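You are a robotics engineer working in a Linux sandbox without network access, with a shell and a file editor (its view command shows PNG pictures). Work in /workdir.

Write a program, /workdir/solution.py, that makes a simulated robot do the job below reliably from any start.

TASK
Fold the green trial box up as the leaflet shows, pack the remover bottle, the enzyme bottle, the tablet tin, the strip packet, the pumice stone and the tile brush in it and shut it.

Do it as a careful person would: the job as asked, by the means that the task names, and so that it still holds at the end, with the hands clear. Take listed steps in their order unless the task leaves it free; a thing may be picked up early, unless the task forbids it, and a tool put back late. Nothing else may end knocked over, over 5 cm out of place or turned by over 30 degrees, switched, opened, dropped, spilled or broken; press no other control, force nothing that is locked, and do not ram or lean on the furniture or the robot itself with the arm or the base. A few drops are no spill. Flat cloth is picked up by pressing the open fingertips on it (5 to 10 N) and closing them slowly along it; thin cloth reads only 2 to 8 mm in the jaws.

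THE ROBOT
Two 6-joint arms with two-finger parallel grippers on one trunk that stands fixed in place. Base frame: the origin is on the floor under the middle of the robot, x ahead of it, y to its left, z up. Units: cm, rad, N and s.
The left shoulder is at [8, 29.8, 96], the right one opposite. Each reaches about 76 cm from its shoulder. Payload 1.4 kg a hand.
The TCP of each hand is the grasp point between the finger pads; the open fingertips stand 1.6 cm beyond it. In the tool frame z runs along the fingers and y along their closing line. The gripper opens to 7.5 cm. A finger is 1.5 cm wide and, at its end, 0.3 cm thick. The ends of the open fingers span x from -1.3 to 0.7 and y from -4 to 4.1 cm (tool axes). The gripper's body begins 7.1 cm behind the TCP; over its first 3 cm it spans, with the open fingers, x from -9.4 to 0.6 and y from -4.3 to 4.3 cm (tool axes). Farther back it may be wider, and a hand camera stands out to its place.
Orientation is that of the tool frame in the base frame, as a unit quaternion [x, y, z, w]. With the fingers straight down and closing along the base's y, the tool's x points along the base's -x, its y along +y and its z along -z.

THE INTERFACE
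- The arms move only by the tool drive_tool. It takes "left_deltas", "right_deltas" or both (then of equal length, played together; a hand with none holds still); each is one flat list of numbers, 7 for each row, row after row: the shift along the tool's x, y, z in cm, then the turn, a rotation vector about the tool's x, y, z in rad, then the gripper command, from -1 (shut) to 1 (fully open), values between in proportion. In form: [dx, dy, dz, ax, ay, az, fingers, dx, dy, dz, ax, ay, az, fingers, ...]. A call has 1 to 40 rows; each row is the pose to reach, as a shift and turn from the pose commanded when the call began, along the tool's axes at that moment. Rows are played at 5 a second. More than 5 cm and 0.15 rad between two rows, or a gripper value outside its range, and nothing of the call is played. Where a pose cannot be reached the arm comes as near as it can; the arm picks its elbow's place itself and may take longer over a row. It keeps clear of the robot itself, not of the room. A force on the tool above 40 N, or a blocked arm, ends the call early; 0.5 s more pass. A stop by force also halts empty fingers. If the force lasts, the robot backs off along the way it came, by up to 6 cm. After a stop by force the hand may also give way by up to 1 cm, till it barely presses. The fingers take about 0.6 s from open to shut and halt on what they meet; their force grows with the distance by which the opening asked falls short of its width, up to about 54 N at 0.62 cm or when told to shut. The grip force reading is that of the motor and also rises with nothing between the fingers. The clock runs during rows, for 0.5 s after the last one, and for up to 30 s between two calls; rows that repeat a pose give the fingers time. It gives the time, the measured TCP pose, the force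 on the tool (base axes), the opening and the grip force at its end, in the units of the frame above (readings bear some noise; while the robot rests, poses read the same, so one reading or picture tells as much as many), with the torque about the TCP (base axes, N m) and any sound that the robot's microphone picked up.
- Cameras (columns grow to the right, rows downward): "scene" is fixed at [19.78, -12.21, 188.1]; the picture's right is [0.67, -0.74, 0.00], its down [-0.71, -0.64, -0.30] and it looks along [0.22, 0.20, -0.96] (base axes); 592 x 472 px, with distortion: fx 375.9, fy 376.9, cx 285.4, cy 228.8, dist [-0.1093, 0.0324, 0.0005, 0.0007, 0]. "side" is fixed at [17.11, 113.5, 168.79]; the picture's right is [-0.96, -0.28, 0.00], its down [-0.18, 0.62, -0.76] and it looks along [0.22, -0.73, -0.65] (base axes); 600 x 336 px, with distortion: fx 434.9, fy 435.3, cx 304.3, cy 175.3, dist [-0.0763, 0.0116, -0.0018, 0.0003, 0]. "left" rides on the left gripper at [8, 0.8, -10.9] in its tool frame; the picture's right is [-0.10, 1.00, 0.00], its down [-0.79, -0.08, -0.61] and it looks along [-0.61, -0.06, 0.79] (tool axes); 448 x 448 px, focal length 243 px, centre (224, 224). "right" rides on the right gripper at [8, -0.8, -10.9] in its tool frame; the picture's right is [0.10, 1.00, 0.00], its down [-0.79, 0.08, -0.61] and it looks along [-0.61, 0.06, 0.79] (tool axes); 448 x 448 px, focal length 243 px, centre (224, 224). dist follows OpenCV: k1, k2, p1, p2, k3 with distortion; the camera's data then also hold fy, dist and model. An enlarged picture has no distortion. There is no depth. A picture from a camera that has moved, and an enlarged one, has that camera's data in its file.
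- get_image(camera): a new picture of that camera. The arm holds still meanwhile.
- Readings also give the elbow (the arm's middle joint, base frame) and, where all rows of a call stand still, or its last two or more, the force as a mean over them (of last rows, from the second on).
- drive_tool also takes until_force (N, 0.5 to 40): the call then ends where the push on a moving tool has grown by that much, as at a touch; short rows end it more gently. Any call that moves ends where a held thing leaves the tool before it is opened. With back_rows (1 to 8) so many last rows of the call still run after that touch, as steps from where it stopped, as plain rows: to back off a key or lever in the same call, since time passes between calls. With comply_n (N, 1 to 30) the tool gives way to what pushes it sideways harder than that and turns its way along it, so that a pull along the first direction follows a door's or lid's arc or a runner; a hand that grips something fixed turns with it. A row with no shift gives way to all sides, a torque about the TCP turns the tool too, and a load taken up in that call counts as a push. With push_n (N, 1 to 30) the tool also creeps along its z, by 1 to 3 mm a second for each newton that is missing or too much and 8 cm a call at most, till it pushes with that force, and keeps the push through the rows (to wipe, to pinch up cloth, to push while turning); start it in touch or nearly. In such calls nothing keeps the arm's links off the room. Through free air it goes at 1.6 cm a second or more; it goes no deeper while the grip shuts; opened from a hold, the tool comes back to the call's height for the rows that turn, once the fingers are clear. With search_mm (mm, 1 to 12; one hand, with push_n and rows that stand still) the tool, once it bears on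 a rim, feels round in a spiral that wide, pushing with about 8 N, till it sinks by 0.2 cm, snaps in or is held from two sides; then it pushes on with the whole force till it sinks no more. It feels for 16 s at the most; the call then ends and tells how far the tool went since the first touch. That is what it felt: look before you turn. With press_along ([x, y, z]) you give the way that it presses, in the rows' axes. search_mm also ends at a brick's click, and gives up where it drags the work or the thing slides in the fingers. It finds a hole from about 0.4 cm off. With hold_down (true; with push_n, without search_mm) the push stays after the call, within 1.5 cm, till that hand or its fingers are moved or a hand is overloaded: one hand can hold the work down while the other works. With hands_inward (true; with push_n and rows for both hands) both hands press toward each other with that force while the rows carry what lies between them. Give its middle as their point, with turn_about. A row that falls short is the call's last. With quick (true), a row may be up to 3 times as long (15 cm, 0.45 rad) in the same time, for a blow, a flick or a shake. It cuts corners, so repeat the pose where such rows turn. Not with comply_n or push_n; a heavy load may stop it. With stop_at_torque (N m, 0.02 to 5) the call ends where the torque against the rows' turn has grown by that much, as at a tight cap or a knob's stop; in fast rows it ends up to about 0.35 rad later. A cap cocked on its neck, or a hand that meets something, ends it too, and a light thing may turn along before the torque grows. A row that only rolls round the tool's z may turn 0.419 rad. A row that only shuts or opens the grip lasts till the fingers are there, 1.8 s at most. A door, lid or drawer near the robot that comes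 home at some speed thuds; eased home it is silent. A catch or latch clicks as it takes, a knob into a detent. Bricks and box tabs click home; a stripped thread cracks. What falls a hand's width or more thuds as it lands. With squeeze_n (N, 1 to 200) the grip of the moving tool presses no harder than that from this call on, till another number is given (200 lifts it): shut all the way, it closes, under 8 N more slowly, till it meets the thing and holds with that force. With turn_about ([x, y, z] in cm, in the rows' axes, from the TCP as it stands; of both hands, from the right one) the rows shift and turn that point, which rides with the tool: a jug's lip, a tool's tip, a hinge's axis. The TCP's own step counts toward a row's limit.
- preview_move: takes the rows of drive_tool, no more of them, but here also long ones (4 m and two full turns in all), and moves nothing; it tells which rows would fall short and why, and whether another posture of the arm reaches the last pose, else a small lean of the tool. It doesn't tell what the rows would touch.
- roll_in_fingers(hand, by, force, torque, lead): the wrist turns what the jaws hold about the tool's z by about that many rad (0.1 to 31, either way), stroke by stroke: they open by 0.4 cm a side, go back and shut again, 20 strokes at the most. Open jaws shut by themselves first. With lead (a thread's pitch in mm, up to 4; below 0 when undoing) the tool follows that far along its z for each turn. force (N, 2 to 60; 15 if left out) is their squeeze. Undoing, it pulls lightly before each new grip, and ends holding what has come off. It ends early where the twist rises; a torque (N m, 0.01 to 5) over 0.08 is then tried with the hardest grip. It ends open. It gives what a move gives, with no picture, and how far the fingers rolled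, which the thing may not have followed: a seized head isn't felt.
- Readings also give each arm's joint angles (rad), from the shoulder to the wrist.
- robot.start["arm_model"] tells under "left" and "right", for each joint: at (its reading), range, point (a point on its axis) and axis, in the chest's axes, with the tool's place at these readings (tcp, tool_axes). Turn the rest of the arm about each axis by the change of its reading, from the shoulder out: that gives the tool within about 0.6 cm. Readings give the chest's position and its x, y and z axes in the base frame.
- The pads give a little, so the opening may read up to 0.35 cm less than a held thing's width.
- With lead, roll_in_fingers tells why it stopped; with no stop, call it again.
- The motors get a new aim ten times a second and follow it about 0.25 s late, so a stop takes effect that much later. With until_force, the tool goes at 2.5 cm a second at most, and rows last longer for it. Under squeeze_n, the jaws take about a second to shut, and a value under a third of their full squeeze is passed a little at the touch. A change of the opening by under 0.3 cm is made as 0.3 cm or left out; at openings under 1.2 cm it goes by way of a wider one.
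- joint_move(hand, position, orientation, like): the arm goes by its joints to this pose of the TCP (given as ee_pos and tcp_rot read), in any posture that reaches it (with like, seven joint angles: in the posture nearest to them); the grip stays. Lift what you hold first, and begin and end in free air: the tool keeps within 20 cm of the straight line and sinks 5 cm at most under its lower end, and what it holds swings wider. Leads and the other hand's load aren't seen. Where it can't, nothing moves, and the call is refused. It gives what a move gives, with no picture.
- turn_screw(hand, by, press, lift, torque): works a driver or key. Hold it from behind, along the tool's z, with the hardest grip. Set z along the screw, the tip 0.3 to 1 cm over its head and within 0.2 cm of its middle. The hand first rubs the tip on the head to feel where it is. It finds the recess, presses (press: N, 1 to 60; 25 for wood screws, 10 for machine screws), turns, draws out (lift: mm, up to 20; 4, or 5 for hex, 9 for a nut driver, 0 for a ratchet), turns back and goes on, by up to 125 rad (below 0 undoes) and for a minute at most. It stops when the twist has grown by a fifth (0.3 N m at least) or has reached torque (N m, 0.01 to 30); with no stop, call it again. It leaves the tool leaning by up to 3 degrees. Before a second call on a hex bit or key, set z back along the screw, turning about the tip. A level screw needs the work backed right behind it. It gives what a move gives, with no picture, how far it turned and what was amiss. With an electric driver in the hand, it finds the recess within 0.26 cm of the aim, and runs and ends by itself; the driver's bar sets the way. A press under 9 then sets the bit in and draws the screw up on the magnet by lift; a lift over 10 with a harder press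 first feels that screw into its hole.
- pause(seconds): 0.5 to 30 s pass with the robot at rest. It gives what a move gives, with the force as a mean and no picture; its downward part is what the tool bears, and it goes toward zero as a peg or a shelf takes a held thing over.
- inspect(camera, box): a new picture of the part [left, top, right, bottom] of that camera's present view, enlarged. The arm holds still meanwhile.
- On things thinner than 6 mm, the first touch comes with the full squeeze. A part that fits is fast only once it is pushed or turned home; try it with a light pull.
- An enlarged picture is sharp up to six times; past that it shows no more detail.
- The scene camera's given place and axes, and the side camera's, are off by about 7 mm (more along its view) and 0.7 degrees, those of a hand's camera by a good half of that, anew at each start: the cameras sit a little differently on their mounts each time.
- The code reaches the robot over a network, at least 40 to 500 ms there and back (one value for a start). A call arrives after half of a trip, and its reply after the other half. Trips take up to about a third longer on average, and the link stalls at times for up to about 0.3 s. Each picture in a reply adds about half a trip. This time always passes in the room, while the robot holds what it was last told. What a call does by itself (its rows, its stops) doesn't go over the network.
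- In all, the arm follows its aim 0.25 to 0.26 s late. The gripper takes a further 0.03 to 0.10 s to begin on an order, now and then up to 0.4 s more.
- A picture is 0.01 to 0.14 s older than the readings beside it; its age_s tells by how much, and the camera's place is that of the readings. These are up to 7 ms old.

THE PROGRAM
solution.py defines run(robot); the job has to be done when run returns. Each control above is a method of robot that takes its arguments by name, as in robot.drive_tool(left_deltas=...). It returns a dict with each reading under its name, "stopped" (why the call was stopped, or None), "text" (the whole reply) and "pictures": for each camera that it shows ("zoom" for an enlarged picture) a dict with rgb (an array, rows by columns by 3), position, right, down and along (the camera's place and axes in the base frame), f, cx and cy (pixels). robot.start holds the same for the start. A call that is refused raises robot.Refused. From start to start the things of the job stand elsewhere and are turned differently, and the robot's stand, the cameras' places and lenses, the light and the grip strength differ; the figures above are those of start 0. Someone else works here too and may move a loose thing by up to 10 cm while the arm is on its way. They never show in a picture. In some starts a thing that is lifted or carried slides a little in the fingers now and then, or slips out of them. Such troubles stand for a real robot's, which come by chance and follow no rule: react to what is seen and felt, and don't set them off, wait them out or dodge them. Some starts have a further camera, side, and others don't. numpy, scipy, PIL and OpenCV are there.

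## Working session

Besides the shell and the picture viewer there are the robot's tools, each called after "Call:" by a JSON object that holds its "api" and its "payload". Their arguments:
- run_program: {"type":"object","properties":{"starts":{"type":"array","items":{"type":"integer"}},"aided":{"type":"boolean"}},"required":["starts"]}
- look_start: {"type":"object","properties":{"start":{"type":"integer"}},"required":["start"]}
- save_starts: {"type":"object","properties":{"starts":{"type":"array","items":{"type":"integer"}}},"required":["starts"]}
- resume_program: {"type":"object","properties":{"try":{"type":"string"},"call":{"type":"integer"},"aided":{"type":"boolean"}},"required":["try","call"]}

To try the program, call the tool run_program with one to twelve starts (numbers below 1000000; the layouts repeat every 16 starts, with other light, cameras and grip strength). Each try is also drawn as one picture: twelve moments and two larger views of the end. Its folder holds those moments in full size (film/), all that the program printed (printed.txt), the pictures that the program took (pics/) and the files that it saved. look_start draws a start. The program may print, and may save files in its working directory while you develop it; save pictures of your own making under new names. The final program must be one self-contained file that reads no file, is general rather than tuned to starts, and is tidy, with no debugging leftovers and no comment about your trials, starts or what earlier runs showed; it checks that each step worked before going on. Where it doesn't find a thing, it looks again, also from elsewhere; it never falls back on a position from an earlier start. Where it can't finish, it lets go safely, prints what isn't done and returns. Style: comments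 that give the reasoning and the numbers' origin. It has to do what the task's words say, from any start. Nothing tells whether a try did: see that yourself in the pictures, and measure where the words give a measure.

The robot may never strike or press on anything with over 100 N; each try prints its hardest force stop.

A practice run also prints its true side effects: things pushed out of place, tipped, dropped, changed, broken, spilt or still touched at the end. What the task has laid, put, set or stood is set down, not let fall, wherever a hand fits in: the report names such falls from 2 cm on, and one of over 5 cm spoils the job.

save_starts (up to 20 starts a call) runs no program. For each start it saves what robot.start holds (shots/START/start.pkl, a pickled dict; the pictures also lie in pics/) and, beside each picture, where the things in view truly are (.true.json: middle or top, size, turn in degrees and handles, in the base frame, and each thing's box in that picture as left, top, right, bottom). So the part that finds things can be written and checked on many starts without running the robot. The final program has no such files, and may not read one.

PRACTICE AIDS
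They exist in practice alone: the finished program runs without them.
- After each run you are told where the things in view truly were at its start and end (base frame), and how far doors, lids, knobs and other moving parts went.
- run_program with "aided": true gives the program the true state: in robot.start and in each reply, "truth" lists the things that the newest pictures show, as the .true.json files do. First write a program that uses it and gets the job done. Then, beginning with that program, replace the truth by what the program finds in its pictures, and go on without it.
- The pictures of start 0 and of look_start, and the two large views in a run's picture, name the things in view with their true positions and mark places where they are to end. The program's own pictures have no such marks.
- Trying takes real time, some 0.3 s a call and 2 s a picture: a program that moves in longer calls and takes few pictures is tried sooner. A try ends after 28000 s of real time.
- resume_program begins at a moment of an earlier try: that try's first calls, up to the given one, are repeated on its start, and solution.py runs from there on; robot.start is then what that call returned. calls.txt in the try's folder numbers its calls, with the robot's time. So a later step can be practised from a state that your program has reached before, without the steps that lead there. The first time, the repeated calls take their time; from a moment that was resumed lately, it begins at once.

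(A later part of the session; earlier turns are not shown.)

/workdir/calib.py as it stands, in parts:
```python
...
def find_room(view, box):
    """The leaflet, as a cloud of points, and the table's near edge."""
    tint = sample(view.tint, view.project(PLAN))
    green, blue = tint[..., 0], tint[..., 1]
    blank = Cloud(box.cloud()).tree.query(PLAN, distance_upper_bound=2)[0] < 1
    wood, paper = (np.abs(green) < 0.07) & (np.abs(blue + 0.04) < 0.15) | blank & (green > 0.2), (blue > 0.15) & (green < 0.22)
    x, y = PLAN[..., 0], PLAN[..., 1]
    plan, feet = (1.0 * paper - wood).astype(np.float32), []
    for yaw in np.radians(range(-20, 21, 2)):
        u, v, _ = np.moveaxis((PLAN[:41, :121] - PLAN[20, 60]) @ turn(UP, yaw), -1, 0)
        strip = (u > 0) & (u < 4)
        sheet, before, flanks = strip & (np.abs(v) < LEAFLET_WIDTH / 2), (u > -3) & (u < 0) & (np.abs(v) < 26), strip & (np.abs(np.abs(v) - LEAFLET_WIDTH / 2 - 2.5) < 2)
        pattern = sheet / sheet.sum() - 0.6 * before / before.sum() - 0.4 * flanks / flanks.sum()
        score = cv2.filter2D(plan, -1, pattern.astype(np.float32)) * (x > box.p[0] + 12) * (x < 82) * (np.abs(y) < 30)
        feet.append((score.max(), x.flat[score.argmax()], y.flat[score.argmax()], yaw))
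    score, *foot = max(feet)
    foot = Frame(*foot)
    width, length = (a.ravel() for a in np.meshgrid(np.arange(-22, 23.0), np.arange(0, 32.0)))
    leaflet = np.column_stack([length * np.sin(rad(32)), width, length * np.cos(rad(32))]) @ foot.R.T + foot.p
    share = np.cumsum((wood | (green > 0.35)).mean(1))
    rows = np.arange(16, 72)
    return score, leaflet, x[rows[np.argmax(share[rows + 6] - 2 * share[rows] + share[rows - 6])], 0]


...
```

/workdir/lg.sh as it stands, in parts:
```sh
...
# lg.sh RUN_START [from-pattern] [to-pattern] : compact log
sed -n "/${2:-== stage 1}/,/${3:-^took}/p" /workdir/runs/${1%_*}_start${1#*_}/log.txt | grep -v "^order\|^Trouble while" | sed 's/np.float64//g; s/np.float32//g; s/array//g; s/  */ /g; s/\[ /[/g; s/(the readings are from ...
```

View /workdir/v/m.png

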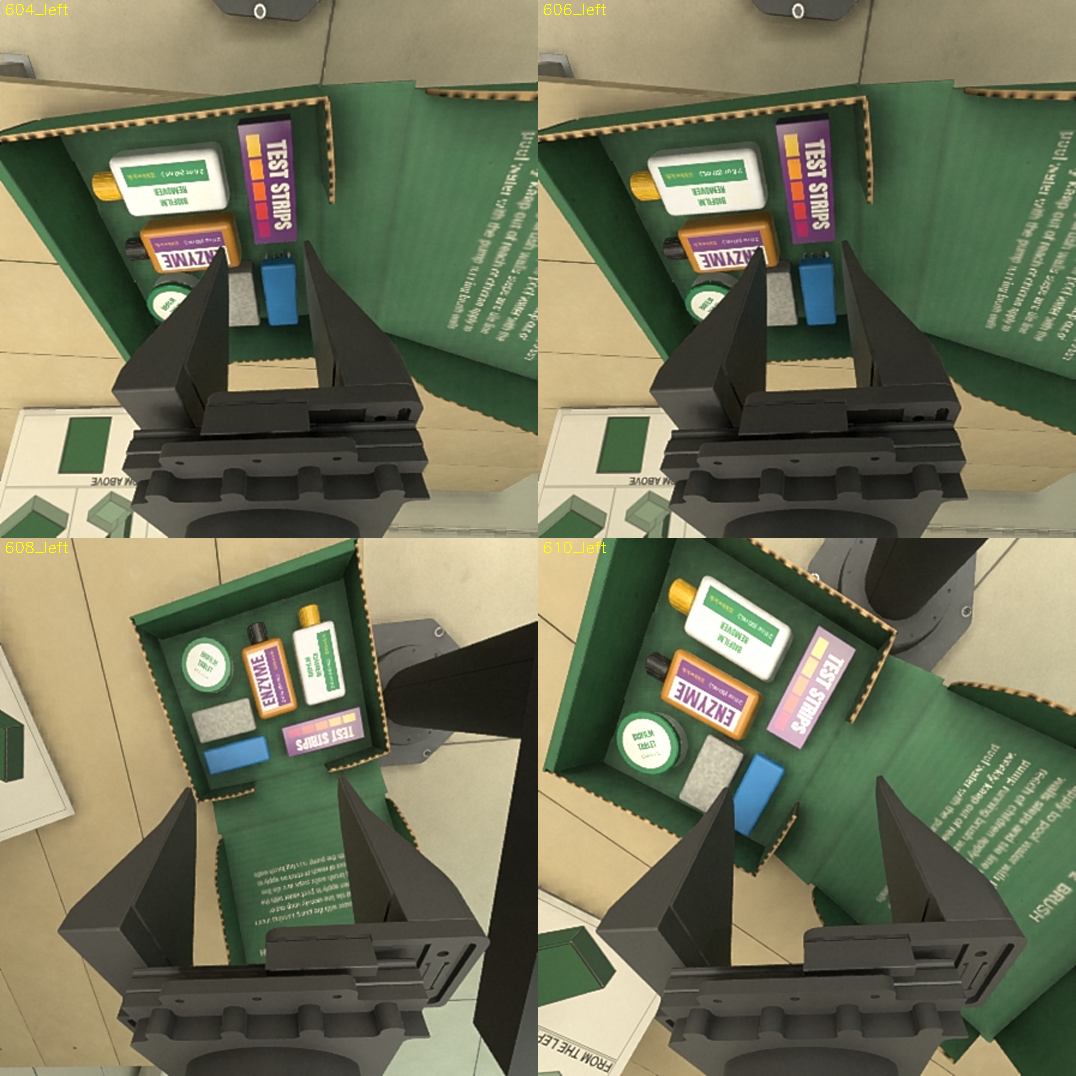

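```bash
cd /workdir
cat fold.py
```

```text
from things import *

SIDES = {1: "far", -1: "near"}


def ramp(out, lean, slant, flip):
    """Tool orientation with one pad facing the box as a ramp; slant leans the hand along the edge, camera first."""
    tilt = turn(np.cross(UP, out), rad(lean))
    return frame(tilt @ turn(out, -flip * rad(slant)) @ -UP, tilt @ out * flip)


def pad_side(R, out):
    """Which finger (the sign of the tool's y) lies toward out."""
    return np.sign(R[:, 1] @ out)


class Arc:
    """A fingertip's way round a crease: angles (degrees) count from out toward over; radii is a table of (angle, radius)."""

    def __init__(self, hinge, out, over, *radii):
        self.hinge, self.out, self.over, self.radii = hinge, out, over, np.array(radii).T

    def ray(self, angle):
        return np.cos(rad(angle)) * self.out + np.sin(rad(angle)) * self.over

    def at(self, angle, beyond=0.0):
        return self.hinge + (np.interp(angle, *self.radii) + beyond) * self.ray(angle)

    def angle(self, place):
        d = place - self.hinge
        return 90 + np.degrees(np.arctan2(-d @ self.out, d @ self.over))


def sweep(rig, finger, arc, goal, force, most, step=14):
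    """Push a panel round its crease. Each aim lies just ahead of where the finger has really got to, and the push grows while it lags."""
    angle, more, stuck = arc.angle(finger.where()), 0.0, 0
    while angle < goal - 3 and stuck < 2:
        aim = min(angle + step, goal)
        rig.move(finger.to(arc.at(aim), force(angle) + more * arc.ray(angle + 90)), rest=1)
        last, angle = angle, arc.angle(finger.where())
        log("    sweep %.0f more %.1f" % (angle, more), finger.where() - arc.at(angle), finger.hand.felt)
        stuck += more >= most and angle < last + 2
        more = np.clip(more + 2.5 * (0.7 - (angle - last) / (aim - last)), -2, most)
    return angle


def raised(box, *stages):
    """Points of the panels that stand off the table, now and at these further stages of folding."""
    points = np.vstack([Box(*box.p[:2], box.yaw, {**box.angles, **stage}).cloud() for stage in ({}, *stages)])
    return points[points[:, 2] > TABLE + 0.7]


def holders(rig, hand, box, spots, force, walls):
    """Ranked ways for this hand to press the box down at one of the spots."""
    def options():
        for azimuth, tilt, spin in product(range(0, 360, 45), (10, 22, 34, 46), (-100, -50, 0, 50, 100)):
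            finger = Finger(hand, box, leaning(azimuth, tilt, spin))
            for u, v in spots:
                press = finger.to((u, v, 0.3), force)
                q = press.joints()
                give = 1 if q is None else np.abs(hand.push(q, press.force)[3:]).max()
                if give < 0.18 and press.place[0] > rig.edge + 1.5:
                    yield (tilt / 40) ** 2 + abs(spin) / 300 + 5 * give, (finger, np.array([u, v, 0.0]), force), [press]
    return Site([*rig.obstacles.values(), walls]).rank(options())


def hold(rig, finger, spot, force):
    rig.go(finger.to(spot + 5 * UP))
    rig.move(finger.to(spot + UP), finger.to(spot + 0.2 * UP, rows=3), finger.to(spot + 0.2 * UP, force, 4))
    rig.holder, finger.spot = finger, spot
    log("  hold", finger.hand.name, spot, finger.where() - spot, finger.hand.felt)
    if finger.hand.felt[2] < 0.4 * -force[2]:
        finger.hand.astray = True
        raise Trouble(f"the {finger.hand.name} hand doesn't bear on the box")


def let_go(rig):
    if rig.holder:
        finger, rig.holder = rig.holder, None
        place = finger.where()
        rig.move(finger.to(place, rows=3), finger.to(place + 6 * UP))


def with_holder(rig, what, hand, workers, spots, force, walls):
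    """The best of these ways for one hand to work while the other holds the box down, which it then does."""
    if rig.holder and rig.holder.hand is hand.other and cdist([rig.holder.spot[:2]], spots).min() < 3:
        choice = pair(workers, [Choice(rig.holder, 0, 9, hand.other.body_now())])
        if choice.margin > 0:
            return chosen(choice, what)[0]
    let_go(rig)
    worker, holder = chosen(pair(workers, holders(rig, hand.other, rig.box, spots, force, walls)), what)
    hold(rig, *holder)
    return worker


def approach(rig, waypoint, *folds):
    """Go to the start of a step and take a last look from there: the plan holds only while the box is about where it was."""
    rig.go(waypoint)
    posture = waypoint.hand.goal
    if observe(rig, *folds) > 2.5:
        raise Trouble("the box has been moved")
    if not np.array_equal(posture, waypoint.hand.goal):
        rig.go(waypoint)


def touch_down(rig, finger, place):
    """Set a fingertip on the table, which tells its true level; returns the force to keep it there, none if the table ends short of it.

    The joints' friction makes it land up to 1 cm off: then it hops once.
    """
    for _ in range(2):
        rig.move(finger.to(place + UP), finger.to(place - 0.2 * UP, rows=4), finger.to(place - 0.2 * UP, -3 * UP, 2))
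        miss = finger.where() - place
        log("  down", miss, "level", round(finger.level, 2))
        if finger.level + miss[2] < -0.9:
            finger.level, finger.trim = -0.3, np.zeros(3)
            rig.move(finger.to(place + UP), finger.to(place, rows=4))
            return 0
        finger.level += min(miss[2], 1)
        if np.linalg.norm(miss[:2]) < 0.65:
            break
        finger.trim = -0.5 * miss * (U + V)
        rig.move(finger.to(place + 2 * UP))
    finger.trim = np.zeros(3)
    return 3


def stroke(finger, arc, radius, angle, push, lift, ease, down=3):
    """Waypoints that lift a flat panel by a fingertip's friction on its cut edge, and let it spring back; the forces are eased to that share at the top."""
    def edge(share, push=0.0, lift=0.0, rows=1, beyond=0.0):
        return finger.to(arc.hinge + (radius + beyond) * arc.ray(share * angle), lift * UP - push * arc.out, rows)
    return [edge(0, 0.3 * push, -down, 3), edge(0, push, -down, 4), edge(0, push, -down), edge(0, push, 0, 2), edge(0.4, push, lift, 7),
            edge(1, ease * push, ease * lift, 7), edge(1, ease * push, ease * lift, 2), edge(1, rows=5, beyond=1.5)]


def pry(rig, finger, arc, radius, *how):
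    down = touch_down(rig, finger, arc.hinge + (radius + (1.15, 1.15, 1.5, 0.9, 1.8)[rig.strokes % 5]) * arc.out)
    rig.strokes += 1
    rig.move(*stroke(finger, arc, radius, *how, down))
    peek("pried")


def side_arc(hinge, out):
    return Arc(hinge, out, UP, (0, 4.95), (22, 4.75), (55, 4.6), (80, 4.1), (140, 4.2))


def side_workers(rig, hand, box, s):
    out = s * U

    def options():
        for v, slant, flip, lean in product((7, 3.5, 0, -3.5, -7), (0, 15, 30, 42), (1, -1), (18, 12)):
            finger, arc = Finger(hand, box, ramp(out, lean, slant, flip), 7.5), side_arc(10.15 * out + v * V, out)
            landing = finger.to(arc.at(0, 1.2) - 0.2 * UP, -3 * UP)
            if landing.joints() is not None:
                pushing = stroke(finger, arc, 5.15, 34, 16, 5.5, 0.85)
                yield hand.hardness(landing.joints()) / 3 + (18 - lean) / 6 + 5 * np.clip(rig.edge + 2 - landing.place[0], 0, 2), (finger, arc), \
                    [landing, pushing[2], *pushing[4:6], *(finger.to(arc.at(a), push * arc.ray(a + 90)) for a, push in ((60, 4.5), (100, 4.5), (148, 12)))]
    return Site(rig.obstacles.values(), [raised(box)]).rank(options())


def plan_side(rig, box, s):
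    name, best = SIDES[s], NO_CHOICE
    walls = raised(box, {name: 60}, {name: 100}, {name: 135})
    for hand in rig.hands.values():
        workers = side_workers(rig, hand, box, s)
        if workers:
            spots = [(-s * u, -hand.side * v) for u in (2, 6) for v in (6, 2, -2)]
            best = max(best, pair(workers, holders(rig, hand.other, box, spots, 8 * s * U - 21 * UP, walls),
                                  lambda worker, holder: abs(worker[1].hinge[1] - holder[1][1]) / 6), key=lambda c: c.score)
    return best


def fold_side(rig, s):
    name, out = SIDES[s], s * U
    (finger, arc), holder = chosen(plan_side(rig, rig.box, s), f"raise the {name} side")
    log("side", finger.hand.name, arc.hinge, finger.R[:, 0], finger.R[:, 2])
    hold(rig, *holder)
    hover, rig.strokes = finger.to(arc.at(0, 1) + 5.5 * UP), 0
    approach(rig, hover)
    while (angle := rig.box.angles.get(name, 0)) < 13:
        if rig.strokes == 6:
            raise Trouble(f"the {name} side slips off the finger")
        pry(rig, finger, arc, 5.15, 34, 16 + 0.4 * rig.strokes, 5.5, 0.85)
        approach(rig, hover, name)
    if angle < 45:
        under = angle - 11
        rig.move(finger.to(arc.at(under, 1.2), rows=4), finger.to(arc.at(under), rows=4), finger.to(arc.at(under), -6 * out, 3),
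                 *(finger.to(arc.at(under + a), -push * out + 2 * UP, 3) for a, push in ((8, 7), (18, 7), (30, 4.5))))
    else:
        rig.move(finger.to(arc.at(angle - 22, 2)), finger.to(arc.at(angle - 5), 3 * arc.ray(angle + 90), 4))
    log("  engaged", round(arc.angle(finger.where())), finger.where() - arc.hinge, finger.hand.felt)
    if arc.angle(finger.where()) > angle + 50:
        rig.box.angles[name] = 0
        raise Trouble(f"the finger missed the {name} side")
    if sweep(rig, finger, arc, 132, lambda a: 4 * arc.ray(a + 90) - np.interp(a, (30, 60), (3, 0)) * arc.ray(a), 5) > 120:
        for push in (12, 15, 18):
            rig.move(finger.to(arc.at(148), push * arc.ray(238), 5))
            log("  overbent", push, round(arc.angle(finger.where())), finger.where() - arc.at(148), finger.hand.felt)
            if arc.angle(finger.where()) > 145:
                break
        if arc.angle(finger.where()) < 168:
            rig.pause(10)
        peek("overbent", name)
    rig.move(*(finger.to(arc.at(a), rows=2) for a in np.arange(min(arc.angle(finger.where()) - 10, 135), 60, -15)), finger.to(arc.hinge + 3 * out + 8 * UP))
    rig.box.angles.update({name: 90, ear_name(s, 1): -25, ear_name(s, -1): -25})
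    let_go(rig)


def plan_carry(rig, box, target):
    def options():
        for hand, s, v, slant, flip in product(rig.hands.values(), SIDES, (-3, 0, 3, 6), (0, 20), (1, -1)):
            R, grip = ramp(s * U, 0, slant, flip), np.array([10.15 * s, v, 3.4])
            here, there = Finger(hand, box, R, 4.0, (0, 0, 0)), Finger(hand, target, R, 4.0, (0, 0, 0))
            if box.angles.get(SIDES[s], 0) > 70:
                yield abs(v - 5) / 6 + slant / 50, (here, there, grip, s), [here.to(grip + 0.5 * s * U), here.to(grip + 5 * UP), there.to(grip), there.to(grip + 5 * UP)]
    return Site(rig.obstacles.values()).choose(options())


def carry_box(rig, target):
    """Slide the blank to another place by one of its raised sides."""
    box = rig.box
    here, there, grip, s = chosen(plan_carry(rig, box, target), "move the blank")
    free = grip + 0.3 * s * U
    rig.park(here.hand.other)
    approach(rig, here.to(free + 5 * UP))
    rig.move(here.to(free), here.to(grip, width=0, rows=5), rest=3)
    log("  gripped", here.hand.name, grip, here.hand.width)
    if here.hand.width < 0.08:
        raise Trouble("the fingers missed the side")
    grip[1] = here.where()[1]
    rig.move(there.to(grip + 0.2 * UP, width=0), there.to(grip, width=0), speed=5)
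    rig.move(there.to(grip + (grip - there.where()) * (U + V), width=0, rows=3))
    log("  carried", there.where() - grip)
    box.place(*target.p[:2], target.yaw)
    rig.move(there.to(free, rows=4), there.to(free + 5 * UP))


def overhang(R, side, direction):
    """How far a fingertip stands out from its pad's end in a level direction, and how much farther the finger does for each cm above."""
    edges = np.array([(x, side * y, -1) for x in (-1, 0) for y in (0, 0.27)]) @ R.T
    corners = np.array([(x, side * y, 0) for x in (-0.75, 0.75) for y in (0, 0.3)]) @ R.T
    return (corners @ direction).max(), max(0, (edges @ direction / np.maximum(edges[:, 2], 0.1)).max())


def ear_name(s, e):
    return SIDES[s] + (" back ear" if e > 0 else " front ear")


def fold_ear(rig, s, e):
    box, out, name, hand = rig.box, s * U, ear_name(s, e), rig.left if e > 0 else rig.right
    hinge = np.array([s * (10.15 + 1.8 / np.tan(rad(box.angles[SIDES[s]]))), 8.8 * e, 1.8])
    arc, start = Arc(hinge, e * V, -out, (0, 4.2), (60, 4.2), (100, 3.8)), -66

    def reach(finger, angle):
        tip, slope = overhang(finger.R, pad_side(finger.R, out), arc.ray(angle + 90))
        return tip + 3.2 * slope, slope

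    def place(finger, angle):
        return arc.at(angle) - reach(finger, angle)[0] * arc.ray(angle + 90)

    def options():
        for lean, slant, flip, twist in product((0, 8), (0, 15, 30), (1, -1), (-20, 0, 20)):
            R = turn(UP, rad(twist)) @ ramp(out, lean, slant, flip)
            finger = Finger(hand, box, R, 7.5, (-0.1, 3.75 * pad_side(R, out), TIP))
            cost = sum(reach(finger, a)[0] for a in (0, 0, 0, 25, 50, 100, 155)) / 2 + 15 * max(reach(finger, a)[1] for a in (15, 40))
            yield cost, finger, [finger.to(place(finger, start) + 4.5 * UP), *(finger.to(place(finger, a)) for a in (start, 45, 100, 155))]
    walls = raised(box, {name: 90})
    finger = with_holder(rig, f"fold the {name}", hand, Site(rig.obstacles.values(), [walls]).rank(options()), [(0, -14 * e), (-4, -14 * e)], -12 * UP, walls)
    log("ear", name, finger.R[:, 0], finger.R[:, 2], [round(reach(finger, a)[1], 2) for a in (0, 15, 40)])
    approach(rig, finger.to(place(finger, start) + 4.5 * UP))
    rig.move(finger.to(place(finger, start) + 4.5 * UP), finger.to(place(finger, start), rows=7), rest=1)
    if finger.where()[2] > 3:
        raise Trouble(f"the finger has landed on the {name}")
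    box.angles[name] = 40
    rig.move(*(finger.to(place(finger, a), arc.ray(a + 90)) for a in np.linspace(start + 20, 155, 11)), rest=12)
    log("  at", finger.where() - place(finger, 155), hand.felt)
    peek("held", name)
    reached = min(arc.angle(finger.where()), 150)
    rig.move(*(finger.to(place(finger, a)) for a in np.linspace(reached - 15, reached / 2, 4)), finger.to(place(finger, reached / 2 - 5) + 5.5 * UP))
    box.angles.update({name: 0.56 * reached, SIDES[s]: 85})


def nudge_side(rig, s):
    """Folding its ears leaves a side leaning out, where the crease's friction keeps it: push it upright till the ears meet the floor."""
    box, out, hand = rig.box, s * U, rig.right

    def options():
        for v, lean, slant, flip in product((-6, -3, 0, 3, 6), (5, -8, -20), (0, 15, 30), (1, -1)):
            R = ramp(out, lean, slant, flip)
            finger, place = Finger(hand, box, R, 5.0, (0, 2.5 * pad_side(R, out), TIP)), (10.3 + 0.03 * max(-lean, 0)) * out + v * V + 3.4 * UP
            yield slant / 30 + abs(lean - 5) / 20, (finger, place), [finger.to(place + 2.8 * out + 4 * UP), finger.to(place + 2.8 * out), finger.to(place, -3 * out)]
    finger, place = with_holder(rig, f"right the {SIDES[s]} side", hand, Site(rig.obstacles.values(), [raised(box)]).rank(options()), [(0, 4)], -16 * UP, raised(box))
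    approach(rig, finger.to(place + 2.8 * out + 4 * UP))
    rig.move(finger.to(place + 2.8 * out), finger.to(place, -3 * out, 5), rest=4)
    log("  nudged", finger.where() - place)
    peek("nudged", SIDES[s])
    rig.move(finger.to(place + 2.5 * out, rows=4), finger.to(place + 2.5 * out + 4 * UP))
    box.angles[SIDES[s]] = 88


def raise_front(rig):
    """Pry the blank's front end off the table, slide a pad under it as a ramp, and lift it upright."""
    box, hand = rig.box, rig.right

    def options():
        for u, slant, flip, lean in product((0, -2.5, 2.5), (0, 15, 30), (1, -1), (45, 38)):
            steep, flat = (Finger(hand, box, ramp(-V, a, slant, flip), 7.5) for a in (18, lean))
            arc = Arc(np.array([u, -9.15, 0]), -V, UP, (0, 7.4))
            edge = arc.at(0, 3.74)
            q = steep.to(edge).joints()
            if q is not None:
                yield hand.hardness(q) / 3 + (45 - lean) / 7 + slant / 30, (steep, flat, arc, edge), \
                    [steep.to(edge - 1.3 * V), steep.to(edge, 12 * V), flat.to(edge - V), *(flat.to(arc.at(a)) for a in (0, 45, 95))]
    steep, flat, arc, edge = with_holder(rig, "raise the front", hand, Site(rig.obstacles.values(), [raised(box)]).rank(options()),
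                                         [(u, 4) for u in (-3, 0, 3)], -6 * V - 20 * UP, raised(box, {"front": 45}, {"front": 90}))
    log("front", edge, flat.R[:, 0], flat.R[:, 2])
    rig.strokes = 0
    for push in (12, 13.5, 15):
        approach(rig, steep.to(edge - V + 4 * UP), "front")
        if box.angles["front"] < 16:
            pry(rig, steep, arc, 11.14, 38, push, *KNOB.get("front", (3, 0.7)))
        flat.level = steep.level
        rig.move(flat.to(edge - 1.2 * V + UP), flat.to(edge - V, -3 * UP, 4))
        flat.level += np.clip(flat.where()[2], -1, 1)
        rig.move(flat.to(edge + 0.1 * UP, rows=3), flat.to(arc.at(0) + 0.3 * UP, 3.6 * V + 1.6 * UP, 8))
        log("  under", flat.where() - arc.at(0), hand.felt)
        if flat.where()[1] > edge[1] + 1.5:
            break
        rig.move(flat.to(edge - V + 0.3 * UP, rows=6), flat.to(edge - 2 * V + 3 * UP))
    else:
        raise Trouble("the finger doesn't get under the front")
    rig.move(*(flat.to(arc.at(a), 3 * arc.ray(a + 90)) for a in range(15, 88, 12)), rest=14)
    log("  up", flat.where() - arc.at(87))
    peek("held", "front")
    rig.move(*(flat.to(arc.at(a)) for a in (75, 60, 45)), flat.to(arc.at(35, 5)))
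    box.angles["front"] = 52


def roll_over(rig):
    box, hand = rig.box, rig.right
    arc, start = Arc(-9.15 * V, -V, UP, (0, 9.7)), min(box.angles["front"], 65) - 18
    course = [(*arc.at(a)[1:], 3, 20, (a - 50) / 20 * arc.ray(a + 90)) for a in (start, 65, 90)]
    course += [(-7.6, 9.3, 5, 15, (0, 2.5, -2)), (-6.2, 8.2, 6, 8, (0, 1, -4)), (-5.5, 6.8, 5.6, 4, (0, 0, -5)), (-5.3, 5.4, 5, 0, (0, -1, -6)),
               (-5.4, 4.0, 4.3, 0, (0, -1, -6)), (-5.6, 2.5, 3.9, 0, (0, 0, -6)), (-5.7, 1.1, 3.8, -3, (0, 0, -4)), (-7.0, 1.2, 2.9, -10, (0, 0, -2)),
               (-8.4, 1.2, 1.25, -15, (0, 0, 0))]

    def options():
        for u, slant, flip in product((0, -2), (0, 12, 24), (1, -1)):
            finger = Finger(hand, box, ramp(-V, 0, slant, flip))

            def to(v, z, width, lean, force=(0, 0, 0), rows=3, u=u, finger=finger, slant=slant, flip=flip):
                return finger.to((u, v, z), force, rows, ramp(-V, lean, slant, flip), width, (-0.1, pad_side(finger.R, V) * width / 2, TIP))
            yield abs(u) / 4 + slant / 24, to, [to(*c) for c in course[1::2]]
    to = with_holder(rig, "roll the inner wall over", hand, Site(rig.obstacles.values()).rank(options()), [(u, v) for u in (-3, 0, 3) for v in (4, 7.5)],
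                     -16 * UP, raised(box, {"front": 90}, {"front": 90, "top": 90}))
    approach(rig, to(*arc.at(start, 3)[1:], 3, 20))
    rig.clicks, tips = 0, Finger(hand, box, np.eye(3), 0.0, (0, 0, TIP))
    rig.move(*(to(*c) for c in course), rest=4)
    log("  shut", tips.where(), hand.width, hand.felt, rig.clicks)
    peek("shut", "front", "top", "inner")
    rig.move(to(-8.4, 1.0, 1.25, -15, -16 * UP), to(-8.4, 1.0, 1.6, -15, -12 * UP), rest=3)
    log("  drag", tips.where(), hand.width, hand.felt, rig.clicks)
    rig.move(to(-8.3, 1.0, 1.95, -15, -5 * UP), to(-8.0, 1.2, 2.8, -12), rest=3)
    rig.move(to(-7.4, 1.4, 2.8, 0), to(-7.4, 7.2, 2.8, 0), to(-8.55, 7.2, 0, 0), to(-8.55, 6.0, 0, 0))
    v = -17.1 - tips.where()[1]
    rig.move(to(v, 5.6, 0, 0, -16 * UP, 5), rest=4)
    log("  pressed", tips.where(), hand.felt, rig.clicks)
    rig.move(to(v, 5.6, 0, 0), to(v, 9, 0, 0))
    box.angles.update(front=90, top=86, inner=94)
```

```bash
cd /workdir && f(){ echo "### $1 $2"; sed -n "$2p" runs/068_start$1/log.txt | grep -v "^order\|^Trouble while" | sed 's/np.float64//g; s/np.float32//g; s/array//g; s/  */ /g; s/\[ /[/g; s/(the readings are from after the stop)//; s/; the commanded pose is now the measured one//' | cut -c1-210; }; f 12 64,80; f 4 103,120; f 11 126,145; f 2 95,135
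```

```text
### 12 64,80
plan 1 [(([46.34, -9.54]), 30), (([39.32, -0.5 ]), 3)]
STEP fold the far side @110 t274 17:22
PLAN raise the far side -4.0 1.9
side left [10.15 7. 0. ] [-0.21 0.74 -0.64] [-0.23 -0.67 -0.71]
 hold right [-2. -6. 0.] [-0.21 0.04 -0.23] [-6.43 -4.3 21.86]
 observe 0 ['scene', 'left'] 161 [1. 0.97] [0.06 0.07] inf [-0.01 0.05] 0.1
 [116 t328] est [46.34 -9.5 ] 29.9 {} err [-0. 0.08 -0.15] TRUE far=0 front=0 near=95 nFE=-42
 down [-0.33 0.12 -0.29] level 0.0
STOP stopped in row 14 (right hand): the force on the tool passed its limit at 40 N  [] [('left', ([-0.1, 0. , 0.1]), (3.5), (11.8)), ('right', ([-0.2, -1.5, 2.7]), (3.5), (16.9))]
TROUBLE stopped in row 14 (right hand): the force on the tool passed its limit at 40 N 
realign [-10. -16. 27. -3. -1. -2.]
realign [4. -11. 0. 2. 10. 7.]
 observe 0 ['scene'] 141 [1.] [0.09 0.09] 1.5 [-0.79 -0.48] 2.4
 observe 1 ['scene', 'side'] 324 [1. 0.99] [0.07 0.07] 11.9 [-0.79 -0.47] 2.4
 [126 t353] est [45.55 -9.97] 32.3 {'far': 0, 'fBE': 2, 'fFE': 1} err [-0.03 0.01 -0.73] TRUE near=95 nFE=-42
plan 1 [(([38.32, -0.5 ]), 3), (([39.32, -0.5 ]), 3)]
### 4 103,120
 observe 0 ['scene', 'left'] 232 [0.99 0.82] [0.07 0.09] inf [-0.19 -0.11] -0.5
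 [149 t380] est [41.19 -7.26] 20.5 {} err [-0.38 -0.25 -0.95] TRUE far=89 fBE=-27 fFE=-26 front=0
STEP fold the near side @149 t380 17:24
PLAN raise the near side -6.7 1.3
side left [-10.15 3.5 0. ] [0.21 0.74 -0.64] [0.23 -0.67 -0.71]
 hold right [2. -6. 0.] [-0.99 0. -0.38] [8.48 1.08 22.47]
 observe 0 ['scene', 'left'] 189 [0.98 1. ] [0.07 0.08] inf [-0.09 -0.02] 0.1
 [155 t403] est [41.1 -7.27] 20.5 {} err [-0.46 -0.23 0.12] TRUE far=89 fFE=-26 front=0 near=0
 down [-0.14 0.54 -0.13] level 0.0
STOP stopped in row 8 (left hand): the force on the tool passed its limit at 40 N  [] [('left', ([-5.2, 4.4, 9.5]), (4.6), (3.8)), ('right', ([0.3, 0.1, 8. ]), (4.6), (12.2))]
TROUBLE stopped in row 8 (left hand): the force on the tool passed its limit at 40 N 
realign [-8. -18. 6. 0. 1. 5.]
realign [-1. -7. -1. 16. 22. -3.]
 observe 0 ['scene'] 182 [0.99] [0.09 0.1 ] 3.6 [0.11 0.05] 0.2
 [164 t428] est [41.2 -7.22] 20.7 {'near': 1, 'nBE': 0, 'nFE': 1} err [-0.34 -0.22 0.32] TRUE 
plan -1 [(([41.38, -13.15]), 12), (([38.88, -1.15]), 3)]
STEP put the enzyme bottle aside @164 t428 17:26
### 11 126,145
 observe 0 ['scene', 'left', 'left'] 277 [1. 0.95 0.94] [0.06 0.07] 14.6 [-0.07 0.01] -0.2
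 [184 t473] est [39.41 0.52] 4.1 {'nBE': 84, 'near': 86} err [-0.02 -0.05 -0.04] TRUE far=84 fFE=-42 front=-0 near=85 nBE=83 nFE=-42
STEP fold the far front ear @184 t473 17:29
PLAN fold the far front ear -2.2 1.4
 hold left [-4. 14. 0.] [-0.31 0.19 0.08] [0.41 0.46 17.25]
ear far front ear [0. 1. 0.] [-0.14 0. -0.99] [0, 0, 0]
 observe 0 ['scene', 'right'] 136 [1. 0.98] [0.06 0.08] inf [0.13 0.05] 0.2
 [190 t491] est [39.54 0.57] 4.3 {} err [0.11 -0.01 0.19] TRUE far=84 fBE=86 fFE=-42 front=-0 nBE=83
STOP stopped in row 2 (right hand): the force on the tool passed its limit at 40 N  [] [('left', ([0. , 0.5, 7. ]), (12.2), (7.3)), ('right', ([-1.7, -1.5, 0.7]), (12.2), (4.6))]
TROUBLE stopped in row 2 (right hand): the force on the tool passed its limit at 40 N 
STOP stopped in row 3 (right hand): the arm was blocked [] [('left', ([-0.9, -0.6, 2.9]), (10.2), (8.4)), ('right', ([-0.4, -0.9, 0. ]), (10.2), (-1.3))]
realign [-20. -28. 37. -10. -3. -24.]
realign [-5. -13. 7. -5. -6. 2.]
 observe 0 ['scene', 'right'] 237 [1. 1.] [0.06 0.08] 18.2 [1.17 0.35] 3.3
 [202 t522] est [40.71 0.92] 7.6 {'fFE': -35, 'far': 82} err [0.1 0.13 -0.48] TRUE far=81 fBE=86 fFE=-33 front=-0 near=85 nFE=-42
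STEP fold the far front ear @202 t522 17:30
PLAN fold the far front ear -1.8 2.1
 hold left [-4. 14. 0.] [-0.27 0.19 0.07] [0.29 0.97 16.68]
ear far front ear [0. 1. 0.] [0. 0. -1.] [(0.0), 0, 0]
### 2 95,135
STEP fold the near side @141 t414 17:26
PLAN raise the near side -7.4 1.8
side right [-10.15 -7. -0. ] [0.21 -0.74 -0.64] [0.23 0.67 -0.71]
 hold left [2. 6. 0.] [-1.07 0.63 -0.26] [6.52 2.02 23.02]
 observe 0 ['scene', 'right'] 191 [1. 1.] [0.06 0.08] inf [0.09 0.04] 0.1
 [146 t433] est [42.53 1.23] 21.1 {} err [-0.07 0.04 0.37] TRUE far=88 fBE=-17 front=0 near=0
 down [-0.63 -0.08 -0.13] level 0.0
STOP stopped in row 9 (left hand): the force on the tool passed its limit at 40 N  [] [('left', ([0.6, 1.1, 2.5]), (6.0), (7.1)), ('right', ([-1.2, 0.2, 1.9]), (6.0), (7.0))]
TROUBLE stopped in row 9 (left hand): the force on the tool passed its limit at 40 N 
realign [-3. -9. -5. 0. -1. 2.]
realign [1. -4. -7. 21. 3. -2.]
 observe 0 ['scene'] 161 [1.] [0.1 0.1] 2.3 [0.4 0.27] 1.6
 [155 t462] est [42.93 1.5 ] 22.7 {'near': 1, 'nBE': 0, 'nFE': 1} err [-0.17 0.06 -0.03] TRUE 
plan -1 [(([40.21, 0.93]), 21), (([40.21, 0.93]), 3)]
STEP move the blank @155 t462 17:29
PLAN move the blank -0.2 4.1
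 observe 0 ['scene', 'left'] 188 [1. 0.88] [0.07 0.1 ] inf [-0.13 -0.04] -0.3
 [158 t499] est [42.8 1.46] 22.4 {} err [-0.31 0.07 -0.32] TRUE far=88 fBE=-17 fFE=-17 front=0
 gripped left [10.15 6. 3.4 ] 0.22
 carried [-0.08 0.13 -0.26]
 observe 0 ['scene', 'left'] 190 [1. 0.85] [0.08 0.09] inf [-0.12 -0.12] 0.3
 [164 t511] est [40.1 0.81] 21.3 {} err [-0.33 0. -0.5 ] TRUE far=88 fBE=-17 fFE=-17 front=0
STEP fold the near side @164 t511 17:30
PLAN raise the near side -8.4 1.8
side right [-10.15 -7. -0. ] [0.21 -0.74 -0.64] [0.23 0.67 -0.71]
 hold left [2. 6. 0.] [-1.16 0.38 -0.23] [5.29 1.76 23.36]
 observe 0 ['scene', 'right'] 194 [1. 1.] [0.06 0.08] inf [0.16 0.08] 0.3
 [169 t530] est [40.25 0.89] 21.5 {} err [-0.06 -0.01 -0.23] TRUE far=88 fBE=-17 front=0 near=0
 down [-0.63 0.06 -0.09] level 0.0
STOP stopped in row 15 (left hand): the force on the tool passed its limit at 40 N  [] [('left', ([1.5, 1.2, 1.6]), (6.1), (5.0)), ('right', ([-0.6, 0.2, 0.8]), (6.1), (6.2))]
TROUBLE stopped in row 15 (left hand): the force on the tool passed its limit at 40 N 
realign [-1. 54. -34. 28. 32. 17.]
realign [4. -9. -26. 16. 4. 2.]
 observe 0 ['scene'] 164 [1.] [0.09 0.1 ] 2.6 [0.89 0.49] 4.5
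 [178 t560] est [41.14 1.38] 26.0 {'near': 1, 'nBE': 0, 'nFE': 1} err [-0.17 0.03 0.24] TRUE 
plan -1 [(([41.14, 1.38]), 26), (([40.21, 0.93]), 3)]
STEP fold the near side @178 t560 17:33
PLAN raise the near side -6.9 1.8
side right [-10.15 -7. -0. ] [0.21 -0.74 -0.64] [0.23 0.67 -0.71]
```

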